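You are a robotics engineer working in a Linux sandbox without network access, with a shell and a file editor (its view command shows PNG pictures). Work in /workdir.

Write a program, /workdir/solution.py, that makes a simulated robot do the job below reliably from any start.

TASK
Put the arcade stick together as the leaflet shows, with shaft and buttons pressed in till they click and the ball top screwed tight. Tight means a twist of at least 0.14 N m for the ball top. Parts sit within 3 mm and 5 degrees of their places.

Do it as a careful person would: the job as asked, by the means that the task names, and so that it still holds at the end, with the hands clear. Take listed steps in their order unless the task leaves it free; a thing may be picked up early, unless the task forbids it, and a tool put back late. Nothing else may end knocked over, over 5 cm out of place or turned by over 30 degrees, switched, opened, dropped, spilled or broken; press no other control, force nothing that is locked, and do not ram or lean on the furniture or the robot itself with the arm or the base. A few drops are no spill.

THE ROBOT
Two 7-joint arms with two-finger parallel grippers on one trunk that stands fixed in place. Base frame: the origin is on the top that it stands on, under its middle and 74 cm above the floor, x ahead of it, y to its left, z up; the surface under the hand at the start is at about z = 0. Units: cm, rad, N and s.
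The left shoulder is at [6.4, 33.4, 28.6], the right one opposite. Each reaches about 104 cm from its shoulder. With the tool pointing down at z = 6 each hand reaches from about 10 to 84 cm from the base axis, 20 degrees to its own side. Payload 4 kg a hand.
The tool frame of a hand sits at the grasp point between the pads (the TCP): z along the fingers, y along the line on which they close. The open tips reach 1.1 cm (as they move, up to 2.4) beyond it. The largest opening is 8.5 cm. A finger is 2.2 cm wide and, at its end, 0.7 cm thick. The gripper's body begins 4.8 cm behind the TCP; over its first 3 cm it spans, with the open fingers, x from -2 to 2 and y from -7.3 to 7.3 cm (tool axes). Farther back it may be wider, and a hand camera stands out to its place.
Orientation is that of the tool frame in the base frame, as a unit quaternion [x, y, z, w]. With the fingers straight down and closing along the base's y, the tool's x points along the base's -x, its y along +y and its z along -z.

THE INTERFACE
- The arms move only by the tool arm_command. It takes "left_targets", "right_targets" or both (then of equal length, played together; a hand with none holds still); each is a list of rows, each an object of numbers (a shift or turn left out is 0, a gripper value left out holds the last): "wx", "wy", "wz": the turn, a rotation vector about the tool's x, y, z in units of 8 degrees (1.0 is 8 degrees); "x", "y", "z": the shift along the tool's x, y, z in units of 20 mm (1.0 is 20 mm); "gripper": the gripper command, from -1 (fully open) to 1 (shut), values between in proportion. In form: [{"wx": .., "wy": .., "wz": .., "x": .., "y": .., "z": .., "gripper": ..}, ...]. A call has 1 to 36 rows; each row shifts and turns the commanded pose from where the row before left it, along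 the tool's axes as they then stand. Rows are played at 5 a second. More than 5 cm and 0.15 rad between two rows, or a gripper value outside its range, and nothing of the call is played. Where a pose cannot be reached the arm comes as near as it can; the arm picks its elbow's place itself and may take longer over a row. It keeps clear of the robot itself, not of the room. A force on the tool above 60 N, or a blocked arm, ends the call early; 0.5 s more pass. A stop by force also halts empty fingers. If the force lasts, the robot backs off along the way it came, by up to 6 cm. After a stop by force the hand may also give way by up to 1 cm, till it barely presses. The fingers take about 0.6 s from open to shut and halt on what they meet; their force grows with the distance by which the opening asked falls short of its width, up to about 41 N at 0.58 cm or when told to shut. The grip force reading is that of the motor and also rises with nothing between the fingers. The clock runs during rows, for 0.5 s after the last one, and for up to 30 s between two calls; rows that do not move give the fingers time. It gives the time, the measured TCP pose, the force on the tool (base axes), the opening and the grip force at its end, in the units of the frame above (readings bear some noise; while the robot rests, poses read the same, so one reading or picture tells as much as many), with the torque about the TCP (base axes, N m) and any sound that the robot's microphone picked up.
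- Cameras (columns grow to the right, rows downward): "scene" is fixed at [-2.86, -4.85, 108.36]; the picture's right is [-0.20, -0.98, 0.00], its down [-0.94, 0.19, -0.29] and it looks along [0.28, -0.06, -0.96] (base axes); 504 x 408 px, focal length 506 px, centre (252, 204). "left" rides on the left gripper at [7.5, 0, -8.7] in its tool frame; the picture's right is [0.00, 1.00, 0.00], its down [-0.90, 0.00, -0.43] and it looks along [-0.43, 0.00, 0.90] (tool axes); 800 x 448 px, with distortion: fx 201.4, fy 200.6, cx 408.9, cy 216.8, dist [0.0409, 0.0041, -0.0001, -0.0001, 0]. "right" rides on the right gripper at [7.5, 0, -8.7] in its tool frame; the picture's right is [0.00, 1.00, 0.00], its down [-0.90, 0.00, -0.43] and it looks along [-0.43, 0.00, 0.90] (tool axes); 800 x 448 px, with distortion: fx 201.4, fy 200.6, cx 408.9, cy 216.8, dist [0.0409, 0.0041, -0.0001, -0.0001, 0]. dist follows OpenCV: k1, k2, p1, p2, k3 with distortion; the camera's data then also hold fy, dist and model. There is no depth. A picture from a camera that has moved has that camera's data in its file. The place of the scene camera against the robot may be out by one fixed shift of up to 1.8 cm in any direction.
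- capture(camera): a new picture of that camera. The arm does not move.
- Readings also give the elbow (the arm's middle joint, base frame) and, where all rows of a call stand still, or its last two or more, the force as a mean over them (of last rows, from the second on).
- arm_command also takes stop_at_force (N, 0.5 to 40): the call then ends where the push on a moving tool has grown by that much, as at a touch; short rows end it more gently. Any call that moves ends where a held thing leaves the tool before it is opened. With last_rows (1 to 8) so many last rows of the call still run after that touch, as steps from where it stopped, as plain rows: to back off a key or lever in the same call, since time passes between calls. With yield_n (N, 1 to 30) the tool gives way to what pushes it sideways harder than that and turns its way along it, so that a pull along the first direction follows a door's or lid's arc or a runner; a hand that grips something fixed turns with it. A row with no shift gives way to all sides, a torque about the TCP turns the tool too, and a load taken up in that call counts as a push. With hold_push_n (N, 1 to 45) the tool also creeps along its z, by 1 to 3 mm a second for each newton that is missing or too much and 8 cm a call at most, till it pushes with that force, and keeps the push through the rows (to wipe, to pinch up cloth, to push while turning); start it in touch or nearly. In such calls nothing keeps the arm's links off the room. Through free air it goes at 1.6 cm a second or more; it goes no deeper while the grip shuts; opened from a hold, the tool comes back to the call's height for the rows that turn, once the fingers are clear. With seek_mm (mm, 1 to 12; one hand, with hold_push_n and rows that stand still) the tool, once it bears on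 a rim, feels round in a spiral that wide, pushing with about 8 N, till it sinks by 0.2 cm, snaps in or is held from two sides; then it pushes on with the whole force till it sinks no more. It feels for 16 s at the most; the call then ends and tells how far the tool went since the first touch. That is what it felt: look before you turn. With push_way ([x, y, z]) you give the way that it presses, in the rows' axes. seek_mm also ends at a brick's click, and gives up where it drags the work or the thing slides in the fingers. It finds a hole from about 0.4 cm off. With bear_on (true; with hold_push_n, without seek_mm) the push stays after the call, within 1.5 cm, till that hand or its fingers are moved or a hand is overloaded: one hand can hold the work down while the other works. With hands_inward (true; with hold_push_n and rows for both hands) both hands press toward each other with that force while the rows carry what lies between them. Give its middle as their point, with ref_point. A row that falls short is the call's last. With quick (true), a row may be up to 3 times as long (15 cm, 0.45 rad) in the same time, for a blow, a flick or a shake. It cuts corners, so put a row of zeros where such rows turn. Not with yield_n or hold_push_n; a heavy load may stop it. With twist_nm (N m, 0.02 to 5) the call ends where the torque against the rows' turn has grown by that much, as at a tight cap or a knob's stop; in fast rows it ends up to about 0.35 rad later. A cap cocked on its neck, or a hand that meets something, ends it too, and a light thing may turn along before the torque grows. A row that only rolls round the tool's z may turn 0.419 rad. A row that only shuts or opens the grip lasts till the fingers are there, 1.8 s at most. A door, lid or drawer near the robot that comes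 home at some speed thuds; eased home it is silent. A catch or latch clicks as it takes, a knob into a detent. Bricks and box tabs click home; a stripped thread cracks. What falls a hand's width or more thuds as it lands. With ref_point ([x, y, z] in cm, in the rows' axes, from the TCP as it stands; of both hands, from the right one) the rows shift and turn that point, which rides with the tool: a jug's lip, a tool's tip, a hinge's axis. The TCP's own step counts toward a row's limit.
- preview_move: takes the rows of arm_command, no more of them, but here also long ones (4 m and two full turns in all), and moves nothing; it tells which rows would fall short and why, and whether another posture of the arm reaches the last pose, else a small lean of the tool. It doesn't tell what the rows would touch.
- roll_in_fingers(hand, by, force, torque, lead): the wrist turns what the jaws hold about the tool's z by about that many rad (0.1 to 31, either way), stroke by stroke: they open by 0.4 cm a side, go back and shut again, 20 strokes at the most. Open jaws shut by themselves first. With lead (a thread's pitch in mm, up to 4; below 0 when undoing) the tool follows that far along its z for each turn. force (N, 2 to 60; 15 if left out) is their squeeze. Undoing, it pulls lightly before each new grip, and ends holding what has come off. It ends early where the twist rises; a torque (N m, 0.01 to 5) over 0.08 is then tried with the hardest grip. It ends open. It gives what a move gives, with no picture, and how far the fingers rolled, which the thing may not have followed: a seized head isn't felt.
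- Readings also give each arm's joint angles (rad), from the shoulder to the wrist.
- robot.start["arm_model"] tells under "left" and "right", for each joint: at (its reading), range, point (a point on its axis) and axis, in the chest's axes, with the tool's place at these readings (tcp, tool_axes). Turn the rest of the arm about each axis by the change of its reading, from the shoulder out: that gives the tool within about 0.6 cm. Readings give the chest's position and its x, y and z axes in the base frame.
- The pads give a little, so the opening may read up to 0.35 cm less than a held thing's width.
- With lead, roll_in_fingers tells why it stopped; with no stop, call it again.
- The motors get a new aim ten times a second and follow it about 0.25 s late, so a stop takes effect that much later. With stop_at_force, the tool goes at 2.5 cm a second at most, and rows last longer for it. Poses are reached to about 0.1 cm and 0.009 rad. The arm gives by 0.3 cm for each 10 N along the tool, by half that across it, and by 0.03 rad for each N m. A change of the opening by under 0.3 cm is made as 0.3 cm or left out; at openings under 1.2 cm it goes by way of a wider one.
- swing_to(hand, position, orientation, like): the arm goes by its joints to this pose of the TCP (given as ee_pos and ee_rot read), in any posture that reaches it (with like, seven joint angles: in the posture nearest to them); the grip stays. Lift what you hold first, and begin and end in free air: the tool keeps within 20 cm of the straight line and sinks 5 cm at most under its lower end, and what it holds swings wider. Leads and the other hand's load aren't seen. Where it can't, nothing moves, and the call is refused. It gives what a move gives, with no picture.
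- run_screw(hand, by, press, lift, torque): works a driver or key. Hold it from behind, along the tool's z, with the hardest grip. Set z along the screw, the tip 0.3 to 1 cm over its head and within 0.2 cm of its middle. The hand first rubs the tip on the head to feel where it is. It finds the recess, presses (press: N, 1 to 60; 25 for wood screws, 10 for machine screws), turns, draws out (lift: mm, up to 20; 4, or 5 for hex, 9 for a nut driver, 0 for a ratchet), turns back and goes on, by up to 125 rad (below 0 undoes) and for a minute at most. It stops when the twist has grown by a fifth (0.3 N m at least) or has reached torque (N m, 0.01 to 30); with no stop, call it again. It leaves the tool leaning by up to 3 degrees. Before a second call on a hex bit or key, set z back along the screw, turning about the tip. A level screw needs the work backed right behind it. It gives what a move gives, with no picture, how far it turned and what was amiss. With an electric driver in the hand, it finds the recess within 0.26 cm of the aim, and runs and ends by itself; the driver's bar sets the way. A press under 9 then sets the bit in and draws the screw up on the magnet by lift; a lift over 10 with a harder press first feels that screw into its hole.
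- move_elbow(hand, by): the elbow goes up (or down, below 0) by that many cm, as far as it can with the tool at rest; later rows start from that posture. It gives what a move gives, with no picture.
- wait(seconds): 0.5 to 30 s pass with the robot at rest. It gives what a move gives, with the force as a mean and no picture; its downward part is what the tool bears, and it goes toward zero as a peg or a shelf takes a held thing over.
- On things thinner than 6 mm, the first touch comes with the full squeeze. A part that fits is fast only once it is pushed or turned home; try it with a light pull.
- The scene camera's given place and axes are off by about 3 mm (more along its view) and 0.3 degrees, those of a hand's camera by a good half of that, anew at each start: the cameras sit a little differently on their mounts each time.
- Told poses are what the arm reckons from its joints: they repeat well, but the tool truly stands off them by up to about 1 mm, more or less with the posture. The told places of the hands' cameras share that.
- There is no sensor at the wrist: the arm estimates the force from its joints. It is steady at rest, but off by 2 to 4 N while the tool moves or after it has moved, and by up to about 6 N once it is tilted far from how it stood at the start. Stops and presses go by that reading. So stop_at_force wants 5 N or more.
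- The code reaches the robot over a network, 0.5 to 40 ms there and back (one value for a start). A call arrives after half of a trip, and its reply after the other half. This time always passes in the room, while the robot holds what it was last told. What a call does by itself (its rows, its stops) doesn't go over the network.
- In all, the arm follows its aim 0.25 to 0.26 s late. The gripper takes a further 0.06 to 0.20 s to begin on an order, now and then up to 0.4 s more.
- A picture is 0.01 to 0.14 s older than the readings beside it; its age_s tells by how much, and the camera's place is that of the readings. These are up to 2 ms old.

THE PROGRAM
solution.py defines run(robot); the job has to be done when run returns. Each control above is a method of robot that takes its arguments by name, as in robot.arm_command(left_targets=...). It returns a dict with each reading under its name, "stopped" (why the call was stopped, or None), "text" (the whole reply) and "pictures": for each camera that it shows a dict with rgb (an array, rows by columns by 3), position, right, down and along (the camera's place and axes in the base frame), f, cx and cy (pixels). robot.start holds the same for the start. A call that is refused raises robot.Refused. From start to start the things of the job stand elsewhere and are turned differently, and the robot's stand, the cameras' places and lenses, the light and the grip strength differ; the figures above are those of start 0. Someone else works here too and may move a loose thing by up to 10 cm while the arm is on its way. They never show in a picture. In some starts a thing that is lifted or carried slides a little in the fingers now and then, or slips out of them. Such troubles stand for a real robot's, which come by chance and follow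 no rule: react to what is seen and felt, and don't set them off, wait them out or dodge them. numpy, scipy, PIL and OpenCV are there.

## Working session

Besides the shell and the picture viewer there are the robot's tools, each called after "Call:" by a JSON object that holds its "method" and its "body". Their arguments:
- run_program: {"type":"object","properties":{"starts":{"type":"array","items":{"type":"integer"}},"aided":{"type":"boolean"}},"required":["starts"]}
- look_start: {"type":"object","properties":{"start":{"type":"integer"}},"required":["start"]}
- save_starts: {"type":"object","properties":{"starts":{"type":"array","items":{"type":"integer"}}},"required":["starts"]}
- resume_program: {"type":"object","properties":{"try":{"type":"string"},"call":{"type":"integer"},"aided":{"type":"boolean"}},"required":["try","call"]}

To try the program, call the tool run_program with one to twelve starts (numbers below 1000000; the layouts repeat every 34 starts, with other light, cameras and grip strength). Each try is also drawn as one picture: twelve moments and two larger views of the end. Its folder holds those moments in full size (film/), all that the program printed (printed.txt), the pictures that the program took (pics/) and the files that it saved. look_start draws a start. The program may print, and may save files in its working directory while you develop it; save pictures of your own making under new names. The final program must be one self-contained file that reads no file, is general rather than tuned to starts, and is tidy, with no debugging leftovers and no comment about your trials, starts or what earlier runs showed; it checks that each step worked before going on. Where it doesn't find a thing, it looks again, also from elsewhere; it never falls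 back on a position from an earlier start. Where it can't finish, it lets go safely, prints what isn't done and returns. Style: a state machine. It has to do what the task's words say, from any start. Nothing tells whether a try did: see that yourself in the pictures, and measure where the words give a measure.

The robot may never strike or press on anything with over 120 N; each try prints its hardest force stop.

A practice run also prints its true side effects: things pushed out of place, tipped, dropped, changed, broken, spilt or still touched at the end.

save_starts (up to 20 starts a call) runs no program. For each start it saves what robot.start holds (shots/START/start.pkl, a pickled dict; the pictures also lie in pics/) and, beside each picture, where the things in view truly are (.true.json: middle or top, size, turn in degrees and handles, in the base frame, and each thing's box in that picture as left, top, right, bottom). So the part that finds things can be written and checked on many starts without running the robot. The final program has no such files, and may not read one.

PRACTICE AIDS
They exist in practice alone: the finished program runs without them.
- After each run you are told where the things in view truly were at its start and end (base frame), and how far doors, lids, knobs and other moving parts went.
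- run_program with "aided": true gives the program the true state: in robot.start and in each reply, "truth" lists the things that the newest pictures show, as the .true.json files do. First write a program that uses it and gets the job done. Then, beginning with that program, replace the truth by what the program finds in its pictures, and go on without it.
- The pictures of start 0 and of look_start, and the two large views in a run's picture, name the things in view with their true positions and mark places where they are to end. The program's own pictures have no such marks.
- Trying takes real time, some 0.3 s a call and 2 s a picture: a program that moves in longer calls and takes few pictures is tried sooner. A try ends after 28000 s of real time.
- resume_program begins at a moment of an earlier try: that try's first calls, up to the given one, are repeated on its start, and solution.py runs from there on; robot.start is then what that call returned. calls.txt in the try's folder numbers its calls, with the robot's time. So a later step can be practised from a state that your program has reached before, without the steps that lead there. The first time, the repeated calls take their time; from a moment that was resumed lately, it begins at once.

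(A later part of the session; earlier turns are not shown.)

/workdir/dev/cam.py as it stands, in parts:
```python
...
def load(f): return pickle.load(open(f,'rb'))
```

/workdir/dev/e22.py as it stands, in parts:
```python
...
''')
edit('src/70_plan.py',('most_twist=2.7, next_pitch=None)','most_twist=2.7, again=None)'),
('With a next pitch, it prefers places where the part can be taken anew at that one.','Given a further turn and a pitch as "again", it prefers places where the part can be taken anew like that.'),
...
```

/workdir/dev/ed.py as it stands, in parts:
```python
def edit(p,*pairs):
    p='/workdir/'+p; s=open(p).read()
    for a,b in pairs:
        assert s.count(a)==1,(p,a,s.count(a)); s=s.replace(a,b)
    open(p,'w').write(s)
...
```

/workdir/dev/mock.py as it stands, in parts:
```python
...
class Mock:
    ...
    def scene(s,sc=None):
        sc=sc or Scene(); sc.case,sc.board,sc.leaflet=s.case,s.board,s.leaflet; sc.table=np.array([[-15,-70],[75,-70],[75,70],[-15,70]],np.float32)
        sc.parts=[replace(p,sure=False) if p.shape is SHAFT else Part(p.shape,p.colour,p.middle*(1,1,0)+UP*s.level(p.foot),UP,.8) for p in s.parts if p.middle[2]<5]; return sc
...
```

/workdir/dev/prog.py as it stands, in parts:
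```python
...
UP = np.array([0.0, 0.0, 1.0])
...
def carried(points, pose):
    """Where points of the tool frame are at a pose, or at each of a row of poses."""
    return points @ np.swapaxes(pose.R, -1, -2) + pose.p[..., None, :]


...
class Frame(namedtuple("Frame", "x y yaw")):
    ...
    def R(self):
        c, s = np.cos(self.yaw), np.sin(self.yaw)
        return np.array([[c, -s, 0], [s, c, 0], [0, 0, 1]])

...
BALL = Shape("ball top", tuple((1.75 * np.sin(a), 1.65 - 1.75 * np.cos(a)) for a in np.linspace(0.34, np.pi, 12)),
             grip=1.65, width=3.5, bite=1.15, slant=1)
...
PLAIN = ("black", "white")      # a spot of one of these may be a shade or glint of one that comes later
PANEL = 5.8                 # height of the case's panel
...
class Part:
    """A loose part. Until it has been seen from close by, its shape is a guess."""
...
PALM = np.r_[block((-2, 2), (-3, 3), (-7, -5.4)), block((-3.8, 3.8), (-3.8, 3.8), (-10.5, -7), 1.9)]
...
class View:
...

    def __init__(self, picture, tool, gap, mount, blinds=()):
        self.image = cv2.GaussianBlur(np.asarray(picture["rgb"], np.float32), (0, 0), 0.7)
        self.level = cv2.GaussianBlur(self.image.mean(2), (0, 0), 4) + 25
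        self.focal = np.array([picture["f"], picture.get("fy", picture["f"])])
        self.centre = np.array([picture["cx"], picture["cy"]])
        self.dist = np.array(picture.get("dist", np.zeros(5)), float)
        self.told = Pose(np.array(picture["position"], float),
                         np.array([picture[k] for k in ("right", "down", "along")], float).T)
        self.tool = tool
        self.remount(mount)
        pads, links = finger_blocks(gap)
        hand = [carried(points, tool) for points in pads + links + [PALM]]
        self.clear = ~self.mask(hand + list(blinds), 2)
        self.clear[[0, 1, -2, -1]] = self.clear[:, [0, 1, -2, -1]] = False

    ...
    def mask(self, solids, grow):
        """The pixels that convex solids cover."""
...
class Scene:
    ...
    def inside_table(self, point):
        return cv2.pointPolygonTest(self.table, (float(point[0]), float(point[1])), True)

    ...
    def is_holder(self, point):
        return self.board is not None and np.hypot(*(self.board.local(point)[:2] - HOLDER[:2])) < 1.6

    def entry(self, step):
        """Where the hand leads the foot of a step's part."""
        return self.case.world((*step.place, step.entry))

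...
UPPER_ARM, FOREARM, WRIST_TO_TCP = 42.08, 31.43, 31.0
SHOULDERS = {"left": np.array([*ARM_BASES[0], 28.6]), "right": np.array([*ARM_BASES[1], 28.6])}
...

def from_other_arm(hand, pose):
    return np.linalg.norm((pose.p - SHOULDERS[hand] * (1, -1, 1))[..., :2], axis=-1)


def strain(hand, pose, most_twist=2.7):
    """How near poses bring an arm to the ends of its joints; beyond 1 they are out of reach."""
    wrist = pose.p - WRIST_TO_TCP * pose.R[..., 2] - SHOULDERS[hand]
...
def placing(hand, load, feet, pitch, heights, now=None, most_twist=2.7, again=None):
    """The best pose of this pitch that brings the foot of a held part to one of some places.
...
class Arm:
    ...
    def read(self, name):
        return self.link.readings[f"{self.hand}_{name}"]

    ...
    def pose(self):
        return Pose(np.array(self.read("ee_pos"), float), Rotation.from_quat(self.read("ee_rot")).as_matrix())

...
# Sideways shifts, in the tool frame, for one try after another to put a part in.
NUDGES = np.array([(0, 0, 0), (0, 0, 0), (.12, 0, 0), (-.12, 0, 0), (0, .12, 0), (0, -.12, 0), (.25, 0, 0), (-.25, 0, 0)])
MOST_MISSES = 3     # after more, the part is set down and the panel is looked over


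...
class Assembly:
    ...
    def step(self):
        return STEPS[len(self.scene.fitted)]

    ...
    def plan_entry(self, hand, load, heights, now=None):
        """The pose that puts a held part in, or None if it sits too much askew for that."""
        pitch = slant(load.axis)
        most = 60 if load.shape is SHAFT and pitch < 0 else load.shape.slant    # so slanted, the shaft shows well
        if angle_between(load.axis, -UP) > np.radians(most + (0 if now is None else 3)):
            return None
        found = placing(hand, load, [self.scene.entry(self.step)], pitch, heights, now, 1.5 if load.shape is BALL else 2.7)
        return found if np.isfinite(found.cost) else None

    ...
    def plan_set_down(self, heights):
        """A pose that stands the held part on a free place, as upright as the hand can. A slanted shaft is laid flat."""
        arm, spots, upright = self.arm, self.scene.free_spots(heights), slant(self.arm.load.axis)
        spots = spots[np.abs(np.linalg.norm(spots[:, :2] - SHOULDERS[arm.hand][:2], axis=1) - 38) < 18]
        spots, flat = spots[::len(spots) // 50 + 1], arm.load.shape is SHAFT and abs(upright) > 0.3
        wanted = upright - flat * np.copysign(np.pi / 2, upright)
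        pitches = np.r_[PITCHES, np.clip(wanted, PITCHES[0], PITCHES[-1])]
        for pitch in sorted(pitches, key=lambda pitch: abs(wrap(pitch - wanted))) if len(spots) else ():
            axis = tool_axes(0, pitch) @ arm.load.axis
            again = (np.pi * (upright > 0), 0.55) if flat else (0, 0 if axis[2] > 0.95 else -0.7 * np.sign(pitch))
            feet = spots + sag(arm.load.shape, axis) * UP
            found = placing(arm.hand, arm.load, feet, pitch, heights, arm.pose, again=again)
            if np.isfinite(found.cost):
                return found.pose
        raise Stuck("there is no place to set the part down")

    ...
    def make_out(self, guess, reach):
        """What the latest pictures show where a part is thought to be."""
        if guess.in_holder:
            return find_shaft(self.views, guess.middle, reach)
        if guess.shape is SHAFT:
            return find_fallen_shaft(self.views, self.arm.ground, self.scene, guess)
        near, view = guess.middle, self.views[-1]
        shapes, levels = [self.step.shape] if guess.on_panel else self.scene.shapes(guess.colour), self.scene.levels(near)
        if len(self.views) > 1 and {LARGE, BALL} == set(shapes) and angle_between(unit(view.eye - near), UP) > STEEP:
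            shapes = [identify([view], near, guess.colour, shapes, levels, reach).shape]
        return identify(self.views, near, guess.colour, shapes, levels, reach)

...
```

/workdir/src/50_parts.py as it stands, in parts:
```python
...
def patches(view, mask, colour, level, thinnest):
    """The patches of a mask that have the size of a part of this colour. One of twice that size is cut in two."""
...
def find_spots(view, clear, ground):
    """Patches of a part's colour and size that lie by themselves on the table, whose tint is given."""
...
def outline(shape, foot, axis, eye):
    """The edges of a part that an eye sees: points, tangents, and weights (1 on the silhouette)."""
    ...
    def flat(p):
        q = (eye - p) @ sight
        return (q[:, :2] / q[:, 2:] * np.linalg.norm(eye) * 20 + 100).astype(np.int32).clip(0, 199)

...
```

```bash
cd /workdir; sed -n 250,590p src/90_machine.py
```

```text
    def let_go(self):
        """Open, and go straight up till the tips are over the part."""
        part, self.arm.load = self.arm.load.in_base(self.arm.pose), None
        self.arm.set_gap(release_gap(part.shape))
        rise = self.arm.pose.p[2] - self.arm.aim.p[2] + part.shape.height - part.shape.grip + part.shape.bite + 0.8
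        self.arm.move(raised(self.arm.aim, rise))
        return part

    def try_again(self):
        """Lift a part that hasn't gone in. If it touched early, it hangs that much lower or something is in the way."""
        arm, step = self.arm, self.step
        early = arm.load.in_base(arm.pose).foot[2] - step.mouth
        self.misses += 1
        if step in HOLES and early > (arm.load.pivot - tip_reach(arm.gap) * UP) @ arm.load.axis + 0.5:
            self.misses += MOST_MISSES
        elif step.mouth == PANEL and early > 0.1:
            arm.load = arm.load.lowered(early)
        arm.move(raised(arm.aim, 1.6 + max(-early, 0)))
        return State.SET_DOWN if self.misses > MOST_MISSES and step.shape is not SHAFT else State.ALIGN

    def step_done(self):
        self.scene.fitted.append(self.step)
        self.visits.clear()
        self.link.clicks = 0
        for arm in self.arms.values():
            arm.shunned = []
        return State.CHOOSE if len(self.scene.fitted) < len(STEPS) else State.FINISH

    # ---- states

    def start(self):
        for arm in self.arms.values():
            arm.swing_home()
        return State.SURVEY

    def survey(self):
        """Look over the whole table with both hands."""
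        arms, views = list(self.arms.values()), ([], [])
        for arm in arms:
            self.go_home(arm)
        for places in next(self.surveys):
            rows = {}
            for arm, (x, y, yaw) in zip(arms, places):
                goal = Pose(np.array([x, y, HOME_HEIGHT]), tool_axes(np.radians(yaw)))
                rows[arm.hand] = arm.rows([sweep(arm.hand, arm.aim, goal)], 4.5)
                rows[arm.hand][0]["gripper"] = -1.0
            self.link.play(rows)
            for arm, some in zip(arms, views):
                arm.reckon()
                some.append(arm.look())
        self.link.play({arm.hand: arm.rows([sweep(arm.hand, arm.aim, arm.home)], 4.5) for arm in arms})
        for arm in arms:
            arm.reckon()
            if arm.swivelled(0.5):
                arm.swing_home()
        grounds = self.scene.survey(views)
        if grounds is None:
            return State.SURVEY
        for arm, ground in zip(arms, grounds):
            arm.ground = ground
        return State.CHOOSE

    def choose(self):
        """Pick out a part that may be the one for this step, and a hand that can take it."""
        step = self.step
        parts = [part for part in self.scene.parts if part.colour == step.colour and (part.shape is step.shape or not part.sure)]
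        for part in sorted(parts, key=lambda part: (not part.on_panel, part.shape is not step.shape, part.score < 0.5)):
            part.shape, self.part, self.views = step.shape, part, []
            self.grip = self.plan_grip(part, SHOULDERS)
            if self.grip is None and not part.sure:
                self.grip = self.plan_grip(replace(part, foot=part.foot + 3 * UP), SHOULDERS)
            if self.grip is not None:
                self.work_with(self.grip.hand)
                return State.INSPECT
        return State.SEEK if self.visits[State.SURVEY] > 2 * self.visits[State.SEEK] + 1 else State.SURVEY

    def inspect(self):
        """Look at the part from above."""
        self.arm.travel(raised(self.grip.pose, LOOK_HEIGHT), self.heights(), self.grip.opening, self.grip.pose)
        if not self.look_at_part():
            return State.CHOOSE
        self.grip = self.plan_grip(self.part, [self.arm.hand])
        if self.grip is None:
            return State.CHOOSE
        return State.SEEK_HOLE if self.step.shape is BALL and self.scene.ball_axis is None else State.AIM

    def seek_hole(self):
        """Look at the ball from low down on all sides, till its hole shows."""
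        arm, heights = self.arm, self.heights()
        R = tool_axes(np.arctan2(*(self.part.foot - SHOULDERS[arm.hand])[1::-1]) + span(0.55, 5.75, 1.04), -0.35)
        poses = Pose(self.part.pivot + 5.7 * UP + 3 * R[..., 0], R)
        for k in np.flatnonzero(np.isfinite(pose_costs(arm.hand, poses, (8.5,), heights))):
            with suppress(Blocked):
                arm.travel(Pose(poses.p[k], R[k]), heights, 8.5)
                view = arm.look()
                self.note_hole([view], refine([view], self.part, np.eye(3), STANDING, (4, 2.5, 1.5)))
            if self.scene.ball_axis is not None:
                break
        return State.AIM

    def aim(self):
        """Come down till the tips are just over the part, and look again."""
        over = max(ring[:, 2].max() for ring in self.part.rings()) + 1.5
        lowest = carried(hand_points(self.grip.opening)[0], self.grip.pose)[:, 2].min()
        last = self.grip
        self.arm.travel(raised(last.pose, max(over, 4.5) - lowest), self.heights(), last.opening, last.pose)
        if not self.look_at_part():
            return State.CHOOSE
        self.grip = self.plan_grip(self.part, [self.arm.hand])
        if self.grip is None:
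            return State.CHOOSE
        turned = turn_between(last.pose, self.grip.pose)
        return State.GRASP if turned < 0.2 and np.linalg.norm(last.pose.p - self.grip.pose.p) < 1.5 else State.AIM

    def grasp(self):
        """Go down round the part, shut, and check the width of what the fingers hold."""
        arm, goal, shape = self.arm, self.grip.pose, self.grip.part.shape
        arm.move(raised(goal, arm.aim.p[2] - goal.p[2]), gap=self.grip.opening)
        if not arm.feel_to(goal.p[2], 8):
            raise Blocked
        arm.set_gap(0)
        if abs(arm.gap - shape.width) > shape.play:
            arm.set_gap(self.grip.opening)
            raise Blocked
        load = self.grip.part.in_tool(arm.pose)
        if shape is not BALL:
            load = load.turned_to(unit(load.axis * (1, 0, 1)))
        arm.load, self.misses = replace(load, foot=load.foot - load.pivot * (0, 1, 0)), 0
        self.scene.parts.remove(self.part)
        self.visits[State.SURVEY] = self.visits[State.SEEK] = 0
        if self.part.in_holder:
            arm.feel_to(goal.p[2] + 2.2, 15)
            if arm.gap < shape.width - 0.2:
                self.let_go()
                self.scene.parts.append(self.part)
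                return State.CHOOSE
            self.scene.shaft_taken = True
        return State.CARRY

    def set_down(self):
        """Stand the part on the table, to take it anew."""
        arm, heights = self.arm, self.heights()
        goal = self.plan_set_down(heights)
        arm.travel(raised(goal, 1.5), heights, then=goal)
        arm.feel_to(goal.p[2] - 0.05, 6, 0.3)
        part = replace(self.let_go(), sure=False, score=1.0)
        if part.shape is BALL and self.scene.ball_axis is not None:
            self.scene.ball_axis = UP if part.axis[2] > 0.94 else part.axis    # it rolls onto its flat
        self.scene.parts.insert(0, part)
        return State.SEEK if self.misses > MOST_MISSES else State.CHOOSE

    def carry(self):
        """Bring the part to just over its place."""
        arm, step, heights = self.arm, self.step, self.heights()
        arm.load = hanging(arm.load, arm.gap)
        found = self.plan_entry(arm.hand, arm.load, self.heights_at_entry(arm.hand), arm.pose)
        if found is None or step.shape is BALL and self.scene.ball_axis is not UP:
            return State.SET_DOWN
        self.aim_at = found.pose
        arm.travel(raised(found.pose, max(step.mouth, heights.loose) + 1.6 - step.entry), heights, then=found.pose)
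        return State.ALIGN

    def align(self):
        """See how the part sits in the fingers and where the case is, and line the two up."""
        arm, scene = self.arm, self.scene
        if self.step.shape is SHAFT:    # its tip shows better against the plain panel than against the socket
            aside = arm.aim.R[:, 1] * np.copysign(2, arm.aim.R[:, 1] @ (scene.case.world((0, 0, 0)) - arm.aim.p))
            arm.move(Pose(arm.aim.p + aside, arm.aim.R))
        view = arm.look()
        felt = self.misses and self.step.mouth == PANEL
        arm.load = find_load(view, hanging(arm.load, arm.gap), [0] if felt else span(0, 1.4, 0.1), self.misses > 0)
        if not self.refit_case(view, arm.load.in_base(view.tool)):
            arm.move(raised(arm.aim, max(24 - arm.aim.p[2], 0)))
            scene.case = find_case([arm.look()], scene.fitted) or scene.case
            return State.CARRY
        upright = angle_between(view.tool.R @ arm.load.axis, UP) < 0.03
        R = view.tool.R if upright else tool_axes(yaw_pitch(self.aim_at.R)[0], slant(arm.load.axis))
        nudge = NUDGES[self.misses % len(NUDGES)]
        last, self.aim_at = self.aim_at, Pose(scene.entry(self.step) - R @ (arm.load.foot + nudge), R)
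        if np.linalg.norm((self.aim_at.p - last.p)[:2]) > 1.2 or angle_between(R[:, 2], last.R[:, 2]) > 0.06:
            return State.CARRY
        return State.INSERT

    def insert(self):
        """Lead the part in, gently at first, and feel whether it has gone far enough."""
        arm, step = self.arm, self.step
        depth = self.aim_at.p[2]
        R = arm.aim.R if turn_between(arm.aim, self.aim_at) < 0.012 else self.aim_at.R
        above = Pose(self.aim_at.p + (step.mouth + 0.4 - step.entry) * UP, R)

        def caught():
            return arm.pose.p[2] - depth < step.caught - step.entry

        arm.move(Pose(above.p + max(arm.aim.p[2] - above.p[2], 0.3) * UP, R), 0.8)
        if arm.feel_to(above.p[2], 7):
            arm.settle(above, 0.12 if step in HOLES else 0.07)
            arm.feel_to(depth, 7, 0.25)
        if step.shape is not BALL and arm.pose.p[2] < above.p[2] - 0.15:
            if step.place == LEVER and not caught():
                arm.push(10, seek_mm=4)
            if not caught():
                arm.feel_to(depth, 14, 0.25)
        if not caught():
            return self.try_again()
        if step.shape is BALL:
            return State.THREAD
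        if step.shape is SHAFT:
            arm.push(25)
        self.let_go()
        return State.CHECK if step.shape in (SLEEVE, COLLAR) else State.PRESS

    def press(self):
        """Push the part with the shut fingertips till it clicks, provided that it stands as high as it should."""
        arm, step, R = self.arm, self.step, self.arm.aim.R
        if self.link.clicks:
            return self.step_done()
        top = self.scene.seated(step).foot + step.shape.height * UP
        edge = np.array([-1.1 * np.clip(R[2, 0] * 20, -1, 1), 0, tip_reach(0)])
        touch = Pose(top - R @ edge, R)
        arm.move(raised(touch, 2.2), gap=0)
        arm.feel_to(touch.p[2] + 0.2, 8)
        for force in (25, 35, 45):
            if not self.link.clicks and abs(arm.pose.p[2] - touch.p[2]) < 0.9:
                arm.push(force)
        proud = arm.pose.p[2] - touch.p[2]
        arm.move(raised(touch, 1.5 + max(proud, 0)))
        if self.link.clicks:
            return self.step_done()
        return State.CHECK if abs(proud) < 0.5 else State.SEEK

    def thread(self):
        """Start the ball top on its thread, and try it with a light pull before the fingers ever open."""
        arm = self.arm
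        arm.push(6, roll=1.2)
        resting = arm.pose
        arm.move(Pose(resting.p, arm.aim.R), 0.3)
        fast = not arm.feel_to(resting.p[2] + 1.0, 6, 0.15)
        if fast:
            arm.move(Pose(resting.p, arm.aim.R), 0.3)
            return State.SCREW
        self.misses += 1
        if self.misses % 3 == 0:
            self.scene.ball_axis = None
        return State.CARRY

    def screw(self):
        """Turn the ball top on till it stays tight under a second try."""
        arm, tight = self.arm, 0
        arm.load = None
        for _ in range(8):
            reply = self.link.call("roll_in_fingers", hand=arm.hand, by=20, force=20, torque=0.35, lead=1.0)
            tight = tight + 1 if "torque" in str(reply["stopped"]) else 0
            if tight == 2:
                break
        arm.reckon()
        arm.set_gap(5.5)
        arm.move(raised(arm.aim, 4))
        if tight < 2 and self.is_seated():
            raise Stuck("the ball top does not get tight")
        return State.CHECK

    def is_seated(self, proud=0.3):
        """Whether a picture from where the hand is shows this step's part in its place, or at most so much higher."""
        view = self.arm.look()
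        self.refit_case(view, self.scene.seated(self.step))
        seated, slack = self.scene.seated(self.step), 0.3 * (self.step.mouth == STUD)
        seen = refine([view], seated, np.eye(3), SEATED, (4, 2.5, 1.5))
        return seen.score > 0.47 and -0.3 - slack < seen.foot[2] - seated.foot[2] < proud + slack

    def check(self):
        """See that the part sits in its place, if need be from several sides."""
        arm = self.arm
        top = max(self.heights().loose, self.step.foot + self.step.shape.height)
        arm.move(raised(arm.aim, top + 3.5 - arm.aim.p[2]), gap=7)
        if self.is_seated():
            return self.step_done()
        for twist in (-1.5, -0.3, 0.9):
            pose = self.over_panel(twist, top + 5)
            with suppress(Blocked):
                arm.travel(Pose(self.scene.case.world((*self.step.place, top + 5)), pose.R), self.heights())
            if self.is_seated():
                return self.step_done()
        return State.SEEK

    def recover(self):
        """After a move that didn't get there, go straight up, untangle the arm if it recurs, and plan anew."""
        arm = self.arm
        arm.feel_to(max(arm.aim.p[2] + 1, 16), 30)
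        if self.visits[State.RECOVER] % 3 == 0:
            arm.swing_home()
        return State.CHOOSE if arm.load is None else State.CARRY

    def lost(self):
        """The part has left the fingers: let it come to rest. From right over its place, it may have fallen in."""
        arm, step = self.arm, self.step
        off_place = np.linalg.norm((arm.load.in_base(arm.pose).foot - self.scene.entry(step))[:2])
        arm.load = None
        self.link.call("wait", seconds=1.5)
        if off_place < 1 and step.shape is not BALL:
            arm.move(raised(arm.aim, 2), gap=7)
            if self.is_seated(0.8):
                return State.CHECK if step.shape in (SLEEVE, COLLAR) else State.PRESS
        return State.SEEK

    def seek(self):
        """Look whether this step's part lies astray on the panel; if not, look over the table."""
        arm, scene, step = self.arm, self.scene, self.step
        if step.shape is BALL:
            scene.ball_axis = None
        arm.feel_to(max(arm.aim.p[2] + 1, 16), 30)
        views = self.panel_views()
        scene.case = find_case(views, scene.fitted) or scene.case
        spots = [spot for view in views if step.shape is not SHAFT for spot in strays_in_view(view, scene, step)]
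        sightings = [Part(step.shape, step.colour, spot.middle - step.shape.height / 2 * UP, UP, spot.weight) for spot in spots]
        strays = [part for part in merge_parts(sightings) if part.score > 0.6]
        scene.parts = strays + [part for part in scene.parts if not part.on_panel]
        return State.CHOOSE if strays else State.SURVEY

    def finish(self):
        for arm in self.arms.values():
            self.go_home(arm)
        print("The arcade stick is put together.")
        return State.DONE

    def give_up(self):
        """Say what is left to do, set down what is held, and take the hands away."""
        print("Not done:", ", ".join(f"{step.colour} {step.shape.name}" for step in STEPS[len(self.scene.fitted):]))
        with suppress(Dropped, Blocked, Stuck):
            if self.arm.load is not None:
                self.set_down()
        for arm in self.arms.values():
            with suppress(Dropped):
                self.go_home(arm)
        return State.DONE


def run(robot):
    Assembly(robot).run()
```

```bash
cd /workdir; sed -n 50,58p src/50_parts.py; echo ------; sed -n 170,230p src/60_scene.py; grep -n "View(" src/*.py dev/wrap.py dev/mock.py
```

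```text
def find_spots(view, clear, ground):
    """Patches of a part's colour and size that lie by themselves on the table, whose tint is given."""
    tint = tints(view.image) - ground
    like_ground = (np.abs(tint[..., 0] - 0.06) < 0.17) & (np.abs(tint[..., 1] - 0.08) < 0.24) & (tint[..., 2] > -1) & clear
    spots = []
    for colour, mask in colour_masks(*against_ground(view, ground, like_ground, 0)).items():
        for spot in patches(view, mask & clear, colour, 0, 2):
            ring = view.project(spot.middle + circle(spot.length / 2 + 1.0, 32))
------
    plain = cv2.morphologyEx(np.uint8(votes > 0.05), cv2.MORPH_OPEN, np.ones((7, 7), np.uint8))
    plain |= np.all(np.abs(case.local(points)[..., :2]) < (21, 16), -1) & (votes >= 0)
    labels = cv2.connectedComponents(plain, connectivity=4)[1]
    x, y = np.rint((np.array(case[:2]) - PLAN_ORIGIN) * 2).astype(int)
    return cv2.boxPoints(cv2.minAreaRect(points[labels == labels[y, x]][:, :2].astype(np.float32)))


def parts_in_view(view, clear, ground, scene, known=()):
    """The parts, beyond some known ones, that one picture shows on the table; their shapes are first guesses."""
    spots = [spot for spot in find_spots(view, clear, ground)
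             if scene.shapes(spot.colour) and scene.inside_table(spot.middle) > 1.5 and not scene.is_holder(spot.middle)]
    parts = []
    for spot in spots:
        if any(np.linalg.norm((part.middle - spot.middle)[:2]) < 2.6 for part in known):
            continue
        others = [other for other in spots if other is not spot
                  and np.linalg.norm(other.middle - spot.middle) < 3.3]
        if spot.colour in PLAIN and any(
                other.colour not in PLAIN or other.area > 0.6 * spot.area
                and (PLAIN.index(other.colour), other.area) > (PLAIN.index(spot.colour), spot.area) for other in others):
            continue    # the shadow of another part, or a glint on it
        shapes, levels = scene.shapes(spot.colour), scene.levels(spot.middle)
        part = identify([view], spot.middle, spot.colour, shapes, levels, thorough=False)
        if part.score > 0.3 and spot.area > (1.2 if spot.colour in PLAIN else 3):
            part.score *= spot.weight
            parts.append(part)
    return parts


def strays_in_view(view, scene, step):
    """Spots on the panel that may be a step's part, which has fallen there."""
    case = scene.case
    panel = view.clear & view.mask([case.world(block((-14.2, 14.2), (-9.2, 9.2), (PANEL, PANEL), 2))], 0)
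    panel &= ~view.mask([np.concatenate(scene.seated(done).rings()[-6:]) for done in scene.fitted], 2)
    holes = view.mask([case.world(circle(radius, 16) + (*hole.place, PANEL))
                       for hole, radius in [*HOLES.items(), (STEPS[-1], 1.2)]], 2)
    if not (panel & ~holes).any():
        return []
    rg, gb, light = against_ground(view, np.median(tints(view.image)[panel & ~holes], 0), panel & ~holes, PANEL)
    plain = (np.abs(rg) < 0.25) & (np.abs(gb) < 0.3)
    masks = colour_masks(rg, gb, light)
    masks.update(green=rg < -0.8, white=plain & (light > 0.13), black=~holes & (light < -0.6))
    thinnest = round(0.5 * view.scale(case.world((0, 0, PANEL))))
    return [spot for spot in patches(view, masks[step.colour] & panel, step.colour, PANEL - 0.5, thinnest) if spot.area > 1.8]


def streak_pattern(x, y):
    x, y = np.abs(x), np.abs(y)
    streak, beyond = (x < 3.3) & (y < 0.45), (x > 3.8) & (x < 5.2) & (y < 0.6)
    return contrast(streak, (x < 3.3) & (y > 0.75) & (y < 1.55)) - 0.8 * beyond / beyond.sum()


def lying_shafts(views, grounds, scene, near, radius, per_cm):
    """The thin grey streaks round a point that look most like the fallen shaft, which is too shiny to have an outline."""
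    steps = span(-radius, radius, 1 / per_cm)
    points = grid(near[0] + steps, near[1] + steps, [SHAFT.radius]).reshape(len(steps), -1, 3).swapaxes(0, 1)
    on_case = np.all(np.abs(scene.case.local(points)[..., :2]) < (14, 9), -1)
    on_board = np.all(np.abs(scene.board.local(points)[..., :2]) < BOARD[:2], -1)
    points[..., 2] += np.where(on_case, PANEL, BOARD[2] * on_board)
    corners = scene.table + 4 * unit(scene.table.mean(0) - scene.table) - points[0, 0, :2]
    table = cv2.fillConvexPoly(np.zeros(on_case.shape, np.uint8), np.int32(corners * per_cm), 1)
src/80_arm.py:81:        return View(picture, self.pose, self.gap, self.mount)
```

```bash
cd /workdir; cp -r src src_027; cat > dev/e_tidy.py <<'EOF'
from ed import edit
edit('src/70_plan.py',
("""def from_other_arm(hand, pose):
    return np.linalg.norm((pose.p - SHOULDERS[hand] * (1, -1, 1))[..., :2], axis=-1)
""",
"""def from_other_arm(hand, pose):
    \"\"\"How far the fingers, or the wrist, stay from the column of the other arm.\"\"\"
    fingers = pose.p - SHOULDERS[hand] * (1, -1, 1)
    wrist = fingers - WRIST_TO_TCP * pose.R[..., 2]
    return np.minimum(np.linalg.norm(fingers[..., :2], axis=-1), np.linalg.norm(wrist[..., :2], axis=-1) + 1.5)
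"""))
edit('src/30_view.py',
("def __init__(self, picture, tool, gap, mount, blinds=()):","def __init__(self, picture, tool, gap, mount):"),
("""        hand = [carried(points, tool) for points in pads + links + [PALM]]
        self.clear = ~self.mask(hand + list(blinds), 2)
""","""        self.clear = ~self.mask([carried(points, tool) for points in pads + links + [PALM]], 2)
"""))
edit('src/50_parts.py',
("""    like_ground = (np.abs(tint[..., 0] - 0.06) < 0.17) & (np.abs(tint[..., 1] - 0.08) < 0.24) & (tint[..., 2] > -1) & clear
""","""    like_ground = clear & (np.abs(tint[..., 0] - 0.06) < 0.17) & (np.abs(tint[..., 1] - 0.08) < 0.24)
    like_ground &= tint[..., 2] > -1
"""))
edit('src/60_scene.py',
("""    spots = [spot for spot in find_spots(view, clear, ground)
             if scene.shapes(spot.colour) and scene.inside_table(spot.middle) > 1.5 and not scene.is_holder(spot.middle)]
""","""    spots = [spot for spot in find_spots(view, clear, ground) if scene.shapes(spot.colour)
             and scene.inside_table(spot.middle) > 1.5 and not scene.is_holder(spot.middle)]
"""),
("""        if spot.colour in PLAIN and any(
                other.colour not in PLAIN or other.area > 0.6 * spot.area
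                and (PLAIN.index(other.colour), other.area) > (PLAIN.index(spot.colour), spot.area) for other in others):
""","""        if spot.colour in PLAIN and any(
                other.colour not in PLAIN or other.area > 0.6 * spot.area
                and (PLAIN.index(other.colour), other.area) > (PLAIN.index(spot.colour), spot.area)
                for other in others):
"""),
("""    return [spot for spot in patches(view, masks[step.colour] & panel, step.colour, PANEL - 0.5, thinnest) if spot.area > 1.8]
""","""    spots = patches(view, masks[step.colour] & panel, step.colour, PANEL - 0.5, thinnest)
    return [spot for spot in spots if spot.area > 1.8]
"""),
("""The thin grey streaks round a point that look most like the fallen shaft, which is too shiny to have an outline.""",
 """The grey streaks round a point that look most like the fallen shaft, which is too shiny to show an outline."""))
edit('src/90_machine.py',
("""NUDGES = np.array([(0, 0, 0), (0, 0, 0), (.12, 0, 0), (-.12, 0, 0), (0, .12, 0), (0, -.12, 0), (.25, 0, 0), (-.25, 0, 0)])
""","""NUDGES = np.array([(0, 0, 0), (0, 0, 0), (.12, 0, 0), (-.12, 0, 0),
                   (0, .12, 0), (0, -.12, 0), (.25, 0, 0), (-.25, 0, 0)])
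"""),
("""        found = placing(hand, load, [self.scene.entry(self.step)], pitch, heights, now, 1.5 if load.shape is BALL else 2.7)
""","""        most_twist = 1.5 if load.shape is BALL else 2.7     # the wrist needs room to screw the ball on
        found = placing(hand, load, [self.scene.entry(self.step)], pitch, heights, now, most_twist)
"""),
("""A pose that stands the held part on a free place, as upright as the hand can. A slanted shaft is laid flat.""",
 """A pose that stands the held part on a free place, as upright as can be. A slanted shaft is laid flat."""),
("""        near, view = guess.middle, self.views[-1]
        shapes, levels = [self.step.shape] if guess.on_panel else self.scene.shapes(guess.colour), self.scene.levels(near)
""","""        near, view, levels = guess.middle, self.views[-1], self.scene.levels(guess.middle)
        shapes = [self.step.shape] if guess.on_panel else self.scene.shapes(guess.colour)
"""),
("""        parts = [part for part in self.scene.parts if part.colour == step.colour and (part.shape is step.shape or not part.sure)]
""","""        parts = [part for part in self.scene.parts
                 if part.colour == step.colour and (part.shape is step.shape or not part.sure)]
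"""),
("""        sightings = [Part(step.shape, step.colour, spot.middle - step.shape.height / 2 * UP, UP, spot.weight) for spot in spots]
""","""        sightings = [Part(step.shape, step.colour, spot.middle - step.shape.height / 2 * UP, UP, spot.weight)
                     for spot in spots]
"""))
EOF
cd dev && python e_tidy.py && cd .. && python build.py && awk 'length>120{print FILENAME": "FNR}' src/*.py
python - <<'EOF'
import ast,re,collections
s=open('/workdir/dev/prog.py').read()
t=ast.parse(s)
# unused top-level names, methods, and function args/locals
names=collections.Counter(re.findall(r'[A-Za-z_][A-Za-z_0-9]*',s))
for n in ast.walk(t):
    if isinstance(n,(ast.FunctionDef,ast.ClassDef)) and names[n.name]==1 and not n.name.startswith('__'): print('def once',n.name)
for n in t.body:
    if isinstance(n,ast.Assign):
        for x in ast.walk(n.targets[0]):
            if isinstance(x,ast.Name) and names[x.id]==1: print('const once',x.id)
    if isinstance(n,(ast.Import,ast.ImportFrom)):
        for a in n.names:
            if names[a.asname or a.name]==1: print('import once',a.name)
for f in ast.walk(t):
    if isinstance(f,ast.FunctionDef):
        loads={x.id for x in ast.walk(f) if isinstance(x,ast.Name) and isinstance(x.ctx,ast.Load)}
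        stores={x.id for x in ast.walk(f) if isinstance(x,ast.Name) and isinstance(x.ctx,ast.Store)}|{a.arg for a in f.args.args}
        for v in stores-loads-{'_','self'}: print('unused',f.name,v)
attrs=collections.Counter(x.attr for x in ast.walk(t) if isinstance(x,ast.Attribute) and isinstance(x.ctx,ast.Load))
for x in ast.walk(t):
    if isinstance(x,ast.Attribute) and isinstance(x.ctx,ast.Store) and not attrs[x.attr]: print('attr never read',x.attr)
EOF
cd dev; for l in 7 22 4 2 19 13; do (python mock.py 0 $l > /tmp/mock_$l.txt 2>&1 &) ; done; sleep 120; tail -n 4 /tmp/mock_{7,22,4,2,19,13}.txt; nproc
```

```text
def once choose
def once inspect
def once seek_hole
def once grasp
def once carry
def once align
def once press
def once recover
def once lost
def once seek
def once finish
def once give_up
unused outline r1
==> /tmp/mock_7.txt <==
7 OK  14 t391 strain 0.99 cpu 82 [] 0sur 5set 

==> /tmp/mock_22.txt <==
22 OK  14 t431 strain 1.00 cpu 83 [] 0sur 6set 8set 11set 13set 

==> /tmp/mock_4.txt <==
4 OK  14 t420 strain 1.00 cpu 86 [] 0sur 0set 4set 9set 

==> /tmp/mock_2.txt <==
2 OK  14 t385 strain 1.00 cpu 83 [] 0sur 5set 

==> /tmp/mock_19.txt <==
19 OK  14 t377 strain 0.99 cpu 85 [] 0sur 2set 

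==> /tmp/mock_13.txt <==
13 OK  14 t411 strain 0.95 cpu 89 [] 0sur 13set 13set 
2
```

```bash
cd /workdir; grep -n "def outline" -A22 src/*.py | head -50; cat src/40_fixed.py
```

```text
src/50_parts.py:67:def outline(shape, foot, axis, eye):
src/50_parts.py-68-    """The edges of a part that an eye sees: points, tangents, and weights (1 on the silhouette)."""
src/50_parts.py-69-    if shape is BALL:
src/50_parts.py-70-        centre = foot + axis * shape.grip
src/50_parts.py-71-        share = BALL_RIM / np.linalg.norm(eye - centre)
src/50_parts.py-72-        spokes = circle(1, 48) @ axes_about(unit(eye - centre)).T
src/50_parts.py-73-        points = centre + (eye - centre) * share ** 2 + spokes * BALL_RIM * np.sqrt(1 - share ** 2)
src/50_parts.py-74-        return points, np.cross(unit(eye - centre), spokes), np.ones(48)
src/50_parts.py-75-    axes = axes_about(axis, eye - foot)
src/50_parts.py-76-    eye = (eye - foot) @ axes
src/50_parts.py-77-    rings = list(shape.profile) + [(shape.bore, z) for z in (0, shape.height) if shape.bore]
src/50_parts.py-78-    spokes = [circle(1, int(8 + 20 * r)) for r, _ in rings]
src/50_parts.py-79-    points = [r * s + z * UP for (r, z), s in zip(rings, spokes)]
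src/50_parts.py-80-    tangents = [np.cross(UP, s) for s in spokes]
src/50_parts.py-81-    for (r0, z0), (r1, z1) in zip(shape.profile, shape.profile[1:]):
src/50_parts.py-82-        facing = r0 / max(eye[0], 1e-6)
src/50_parts.py-83-        if z1 - z0 > 0.5 and facing < 1:
src/50_parts.py-84-            for side in (-1, 1):
src/50_parts.py-85-                heights = span(z0 + 0.15, z1 - 0.15, 0.2)
src/50_parts.py-86-                points.append(grid([r0 * facing], [side * r0 * np.sqrt(1 - facing ** 2)], heights))
src/50_parts.py-87-                tangents.append(np.tile(UP, (len(heights), 1)))
src/50_parts.py-88-    sight = axes_about(unit(eye - shape.height / 2 * UP))
src/50_parts.py-89-
# -------------------------------------------- finding case, leaflet and board

PLAN_ORIGIN = np.array([-25.0, -80.0])      # corner of the top-down maps
PLAN_SIZE = np.array([115.0, 160.0])


def plan_points(per_cm, z):
    """Base-frame points of a top-down map whose columns run along x and rows along y."""
    xs, ys = (PLAN_ORIGIN[k] + np.arange(PLAN_SIZE[k] * per_cm) / per_cm for k in (0, 1))
    return np.dstack(np.meshgrid(xs, ys) + (np.full((len(ys), len(xs)), z),))


def best_match(plan, pattern, radius, per_cm, yaws):
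    """Where a pattern, given as a function of its own x and y, fits a top-down map best."""
    steps = np.arange(-radius * per_cm, radius * per_cm + 1) / per_cm
    x, y = np.meshgrid(steps, steps)
    best = (-np.inf, None)
    for yaw in yaws:
        c, s = np.cos(yaw), np.sin(yaw)
        fit = cv2.filter2D(plan, -1, pattern(c * x + s * y, c * y - s * x).astype(np.float32),
                           borderType=cv2.BORDER_CONSTANT)
        _, top, _, at = cv2.minMaxLoc(fit)
        if top > best[0]:
            best = (top, Frame(*(PLAN_ORIGIN + np.array(at) / per_cm), yaw))
    return best


def contrast(inner, outer):
    return inner / inner.sum() - outer / outer.sum()


def panel_pattern(x, y):
    marks = (np.abs(y - 5.6) < 0.5) & (np.abs(x + 5.5) < 8.3)
    for step, radius in HOLES.items():
        marks |= np.hypot(x - step.place[0], y - step.place[1]) < radius
    return contrast((np.abs(x) < 14.2) & (np.abs(y) < 9.2) & ~marks, marks)


def panel_edges(fitted):
    """Points on the panel's sharp edges, tangents with the bright side to their right, and the ways they face."""
    rings = [(step.place, radius, 0) for step, radius in HOLES.items() if step not in fitted]
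    rings += [(step.place, step.shape.radius, 0.8) for step in fitted
              if step.shape is COLLAR or step in HOLES and step.colour not in ("white", "yellow")]
    if not any(step.shape is COLLAR for step in fitted):
        rings.append((LEVER, 1.2, 0))
    spokes = circle(1, 24)
    points = [np.array([*place, PANEL]) + radius * spokes for place, radius, _ in rings]
    bright, facing = [spokes] * len(rings), [unit(UP + flank * spokes) for _, _, flank in rings]
    along, across, stripe = span(-14, 14, 0.7), span(-9, 9, 0.7), span(-13.4, 2.2, 0.7)
    for xs, ys, side in ((along, [9.62], (0, -1)), (along, [-9.62], (0, 1)),
                         ([14.62], across, (-1, 0)), ([-14.62], across, (1, 0)),
                         (stripe, [6.0], (0, 1)), (stripe, [5.2], (0, -1))):
        points.append(grid(xs, ys, [PANEL]))
        bright.append(np.tile((*side, 0), (len(points[-1]), 1)))
        facing.append(np.tile(UP, (len(points[-1]), 1)))
    return np.concatenate(points), np.cross(np.concatenate(bright), UP), np.concatenate(facing)


def fit_case(views, case, fitted, reaches, mount=None, blinds=()):
    """Lay the panel's edges onto the pictures. With a mount, refine that camera's mount too.

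    Gives the case, the mount and the share of the edges in view that were met.
    """
    points, tangents, facing = panel_edges(fitted)
    clears = [view.clear & ~view.mask(blinds, 2) for view in views]
    x = np.r_[case, [] if mount is None else mount]
    spread = np.r_[0.2, 0.2, 0.2, 0.004, 0.004, 0.004]

    def errors(x):
        out = []
        for view, (chosen, pixels, normals) in zip(views, seen):
            if mount is not None:
                view.remount(x[3:])
            out.append(((view.project(Frame(*x[:3]).world(points[chosen])) - pixels) * normals).sum(1))
        return np.concatenate(out)

    def cost(x):
        prior = (x[:3] - case) / (1, 1, 0.1)
        return np.r_[errors(x) / 0.4, prior, [] if mount is None else x[3:] / spread]

    for reach in reaches:
        seen, expected, frame = [], 0, Frame(*x[:3])
        for view, clear in zip(views, clears):
            world = frame.world(points)
            pixels, normals = view.normals(world, tangents @ frame.R.T)
            steep = (unit(view.eye - world) @ frame.R * facing).sum(1) > 0.35
            inside = np.flatnonzero(view.shows(pixels, clear) & steep)
            if len(inside):
                pixels, normals = pixels[inside], normals[inside]
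                offset, found = view.edges(pixels, normals, reach, brightening=True)
                seen.append((inside[found], (pixels + offset[:, None] * normals)[found], normals[found]))
            else:
                seen.append((inside, pixels[:0], normals[:0]))
            expected += len(inside)
        if sum(len(s[0]) for s in seen) < 25:
            return case, mount, 0.0
        x = least_squares(cost, x, loss="cauchy", x_scale="jac", max_nfev=12).x
    met = np.count_nonzero(np.abs(errors(x)) < 1.0) / expected
    return Frame(*x[:3]), None if mount is None else x[3:], met


def find_case(views, fitted):
    """Seek the panel's pattern of holes in each picture till its edges bear a find out."""
    points = plan_points(2, PANEL)
    finds = []
    for view in views:
        pixels = view.project(points)
        shown = view.shows(pixels).astype(np.float32)
        plan = np.log(view.sample(view.image, pixels).min(2) + 25)
        around = cv2.blur(plan * shown, (25, 25)) / (cv2.blur(shown, (25, 25)) + 1e-3)
        plan = np.clip(plan - around, -0.5, 0.25) * shown
        finds.append((*best_match(plan, panel_pattern, 18, 2, np.radians(np.arange(0, 360, 5))), view))
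        if finds[-1][0] > 0.42:
            break
    for _, case, view in sorted(finds, key=lambda find: -find[0]):
        case, _, met = fit_case([view], case, fitted, (4, 3, 2))
        if met > 0.6:
            return case
    return None


def leaflet_face(u, w):
    return np.c_[u, w * np.sin(LEAFLET_LEAN), w * np.cos(LEAFLET_LEAN)]


def find_leaflet(views, case):
    """Seek the leaflet's drawings behind the case. Its frame is at the foot of its face."""
    spots = grid(span(-20, 20, 1.6), span(1, 26, 1.4))
    ink = np.zeros(len(spots))
    for darkness, corners in LEAFLET_INK:
        shape = np.array(corners, np.float32)
        ink[[cv2.pointPolygonTest(shape, tuple(s), False) > 0 for s in spots]] = darkness
    face = leaflet_face(*spots.T)
    layers = [np.log(cv2.GaussianBlur(view.image[..., 0], (0, 0), 2) + 25) for view in views]

    def agreement(frames):
        world = np.array([frame.world(face) for frame in frames])
        both = inks = greys = count = 0
        for view, layer in zip(views, layers):
            pixels = view.project(world)
            shown = view.shows(pixels)
            n = shown.sum(1, keepdims=True) + 1e-6
            a, b = shown * ink, shown * -view.sample(layer, pixels)
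            a, b = (shown * (v - v.sum(1, keepdims=True) / n) for v in (a, b))
            both, inks, greys = both + (a * b).sum(1), inks + (a * a).sum(1), greys + (b * b).sum(1)
            count = count + n[:, 0]
        return both / np.sqrt(inks * greys + 1e-6) * np.minimum(count / 300, 1)

    frames = [Frame(*case.world((u, v, 0))[:2], case.yaw + a)
              for u, v, a in grid(span(-20, 20, 2), span(10, 30, 1.7), span(-0.3, 0.3, 0.15))]
    for step in (1.0, 0.5, 0.25, 0.1):
        best = frames[np.argmax(agreement(frames))]
        frames = [Frame(*(best + step * d * (1, 1, 0.06))) for d in grid(*[range(-2, 3)] * 3)]
    return best if agreement([best])[0] > 0.6 else None


def board_pattern(x, y):
    inside = (np.abs(x) < BOARD[0]) & (np.abs(y) < BOARD[1])
    return contrast(inside, (np.abs(x) < BOARD[0] + 2) & (np.abs(y) < BOARD[1] + 2) & ~inside)


def find_board(views, clears, table):
    """Seek the board, a patch redder than the table. Which way round it lies is left open."""
    points = plan_points(3, BOARD[2])
    total, count = np.zeros(points.shape[:2], np.float32), np.zeros(points.shape[:2], np.float32)
    for view, clear in zip(views, clears):
        pixels = view.project(points)
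        tint = np.log(view.sample(view.image, pixels) + 8) @ (1, -0.5, -0.5)
        shown = view.shows(pixels, clear) & (unit(view.eye - points)[..., 2] > 0.6)
        if shown.any():
            tint -= np.median(tint[shown])
            total += shown * np.clip(tint, 0, 0.2) * (tint < 0.7)
            count += shown
    on_table = cv2.fillConvexPoly(np.zeros(total.shape, np.uint8), np.int32((table - PLAN_ORIGIN) * 3), 1)
    plan = total / np.maximum(count, 1) * cv2.erode(on_table, np.ones((13, 13), np.uint8))
    _, board = best_match(plan, board_pattern, 13, 3, np.radians(np.arange(0, 180, 10)))
    score, board = best_match(plan, board_pattern, 13, 3, board.yaw + np.radians(np.arange(-6, 7, 1.5)))
    return board if score > 0.1 else None
```

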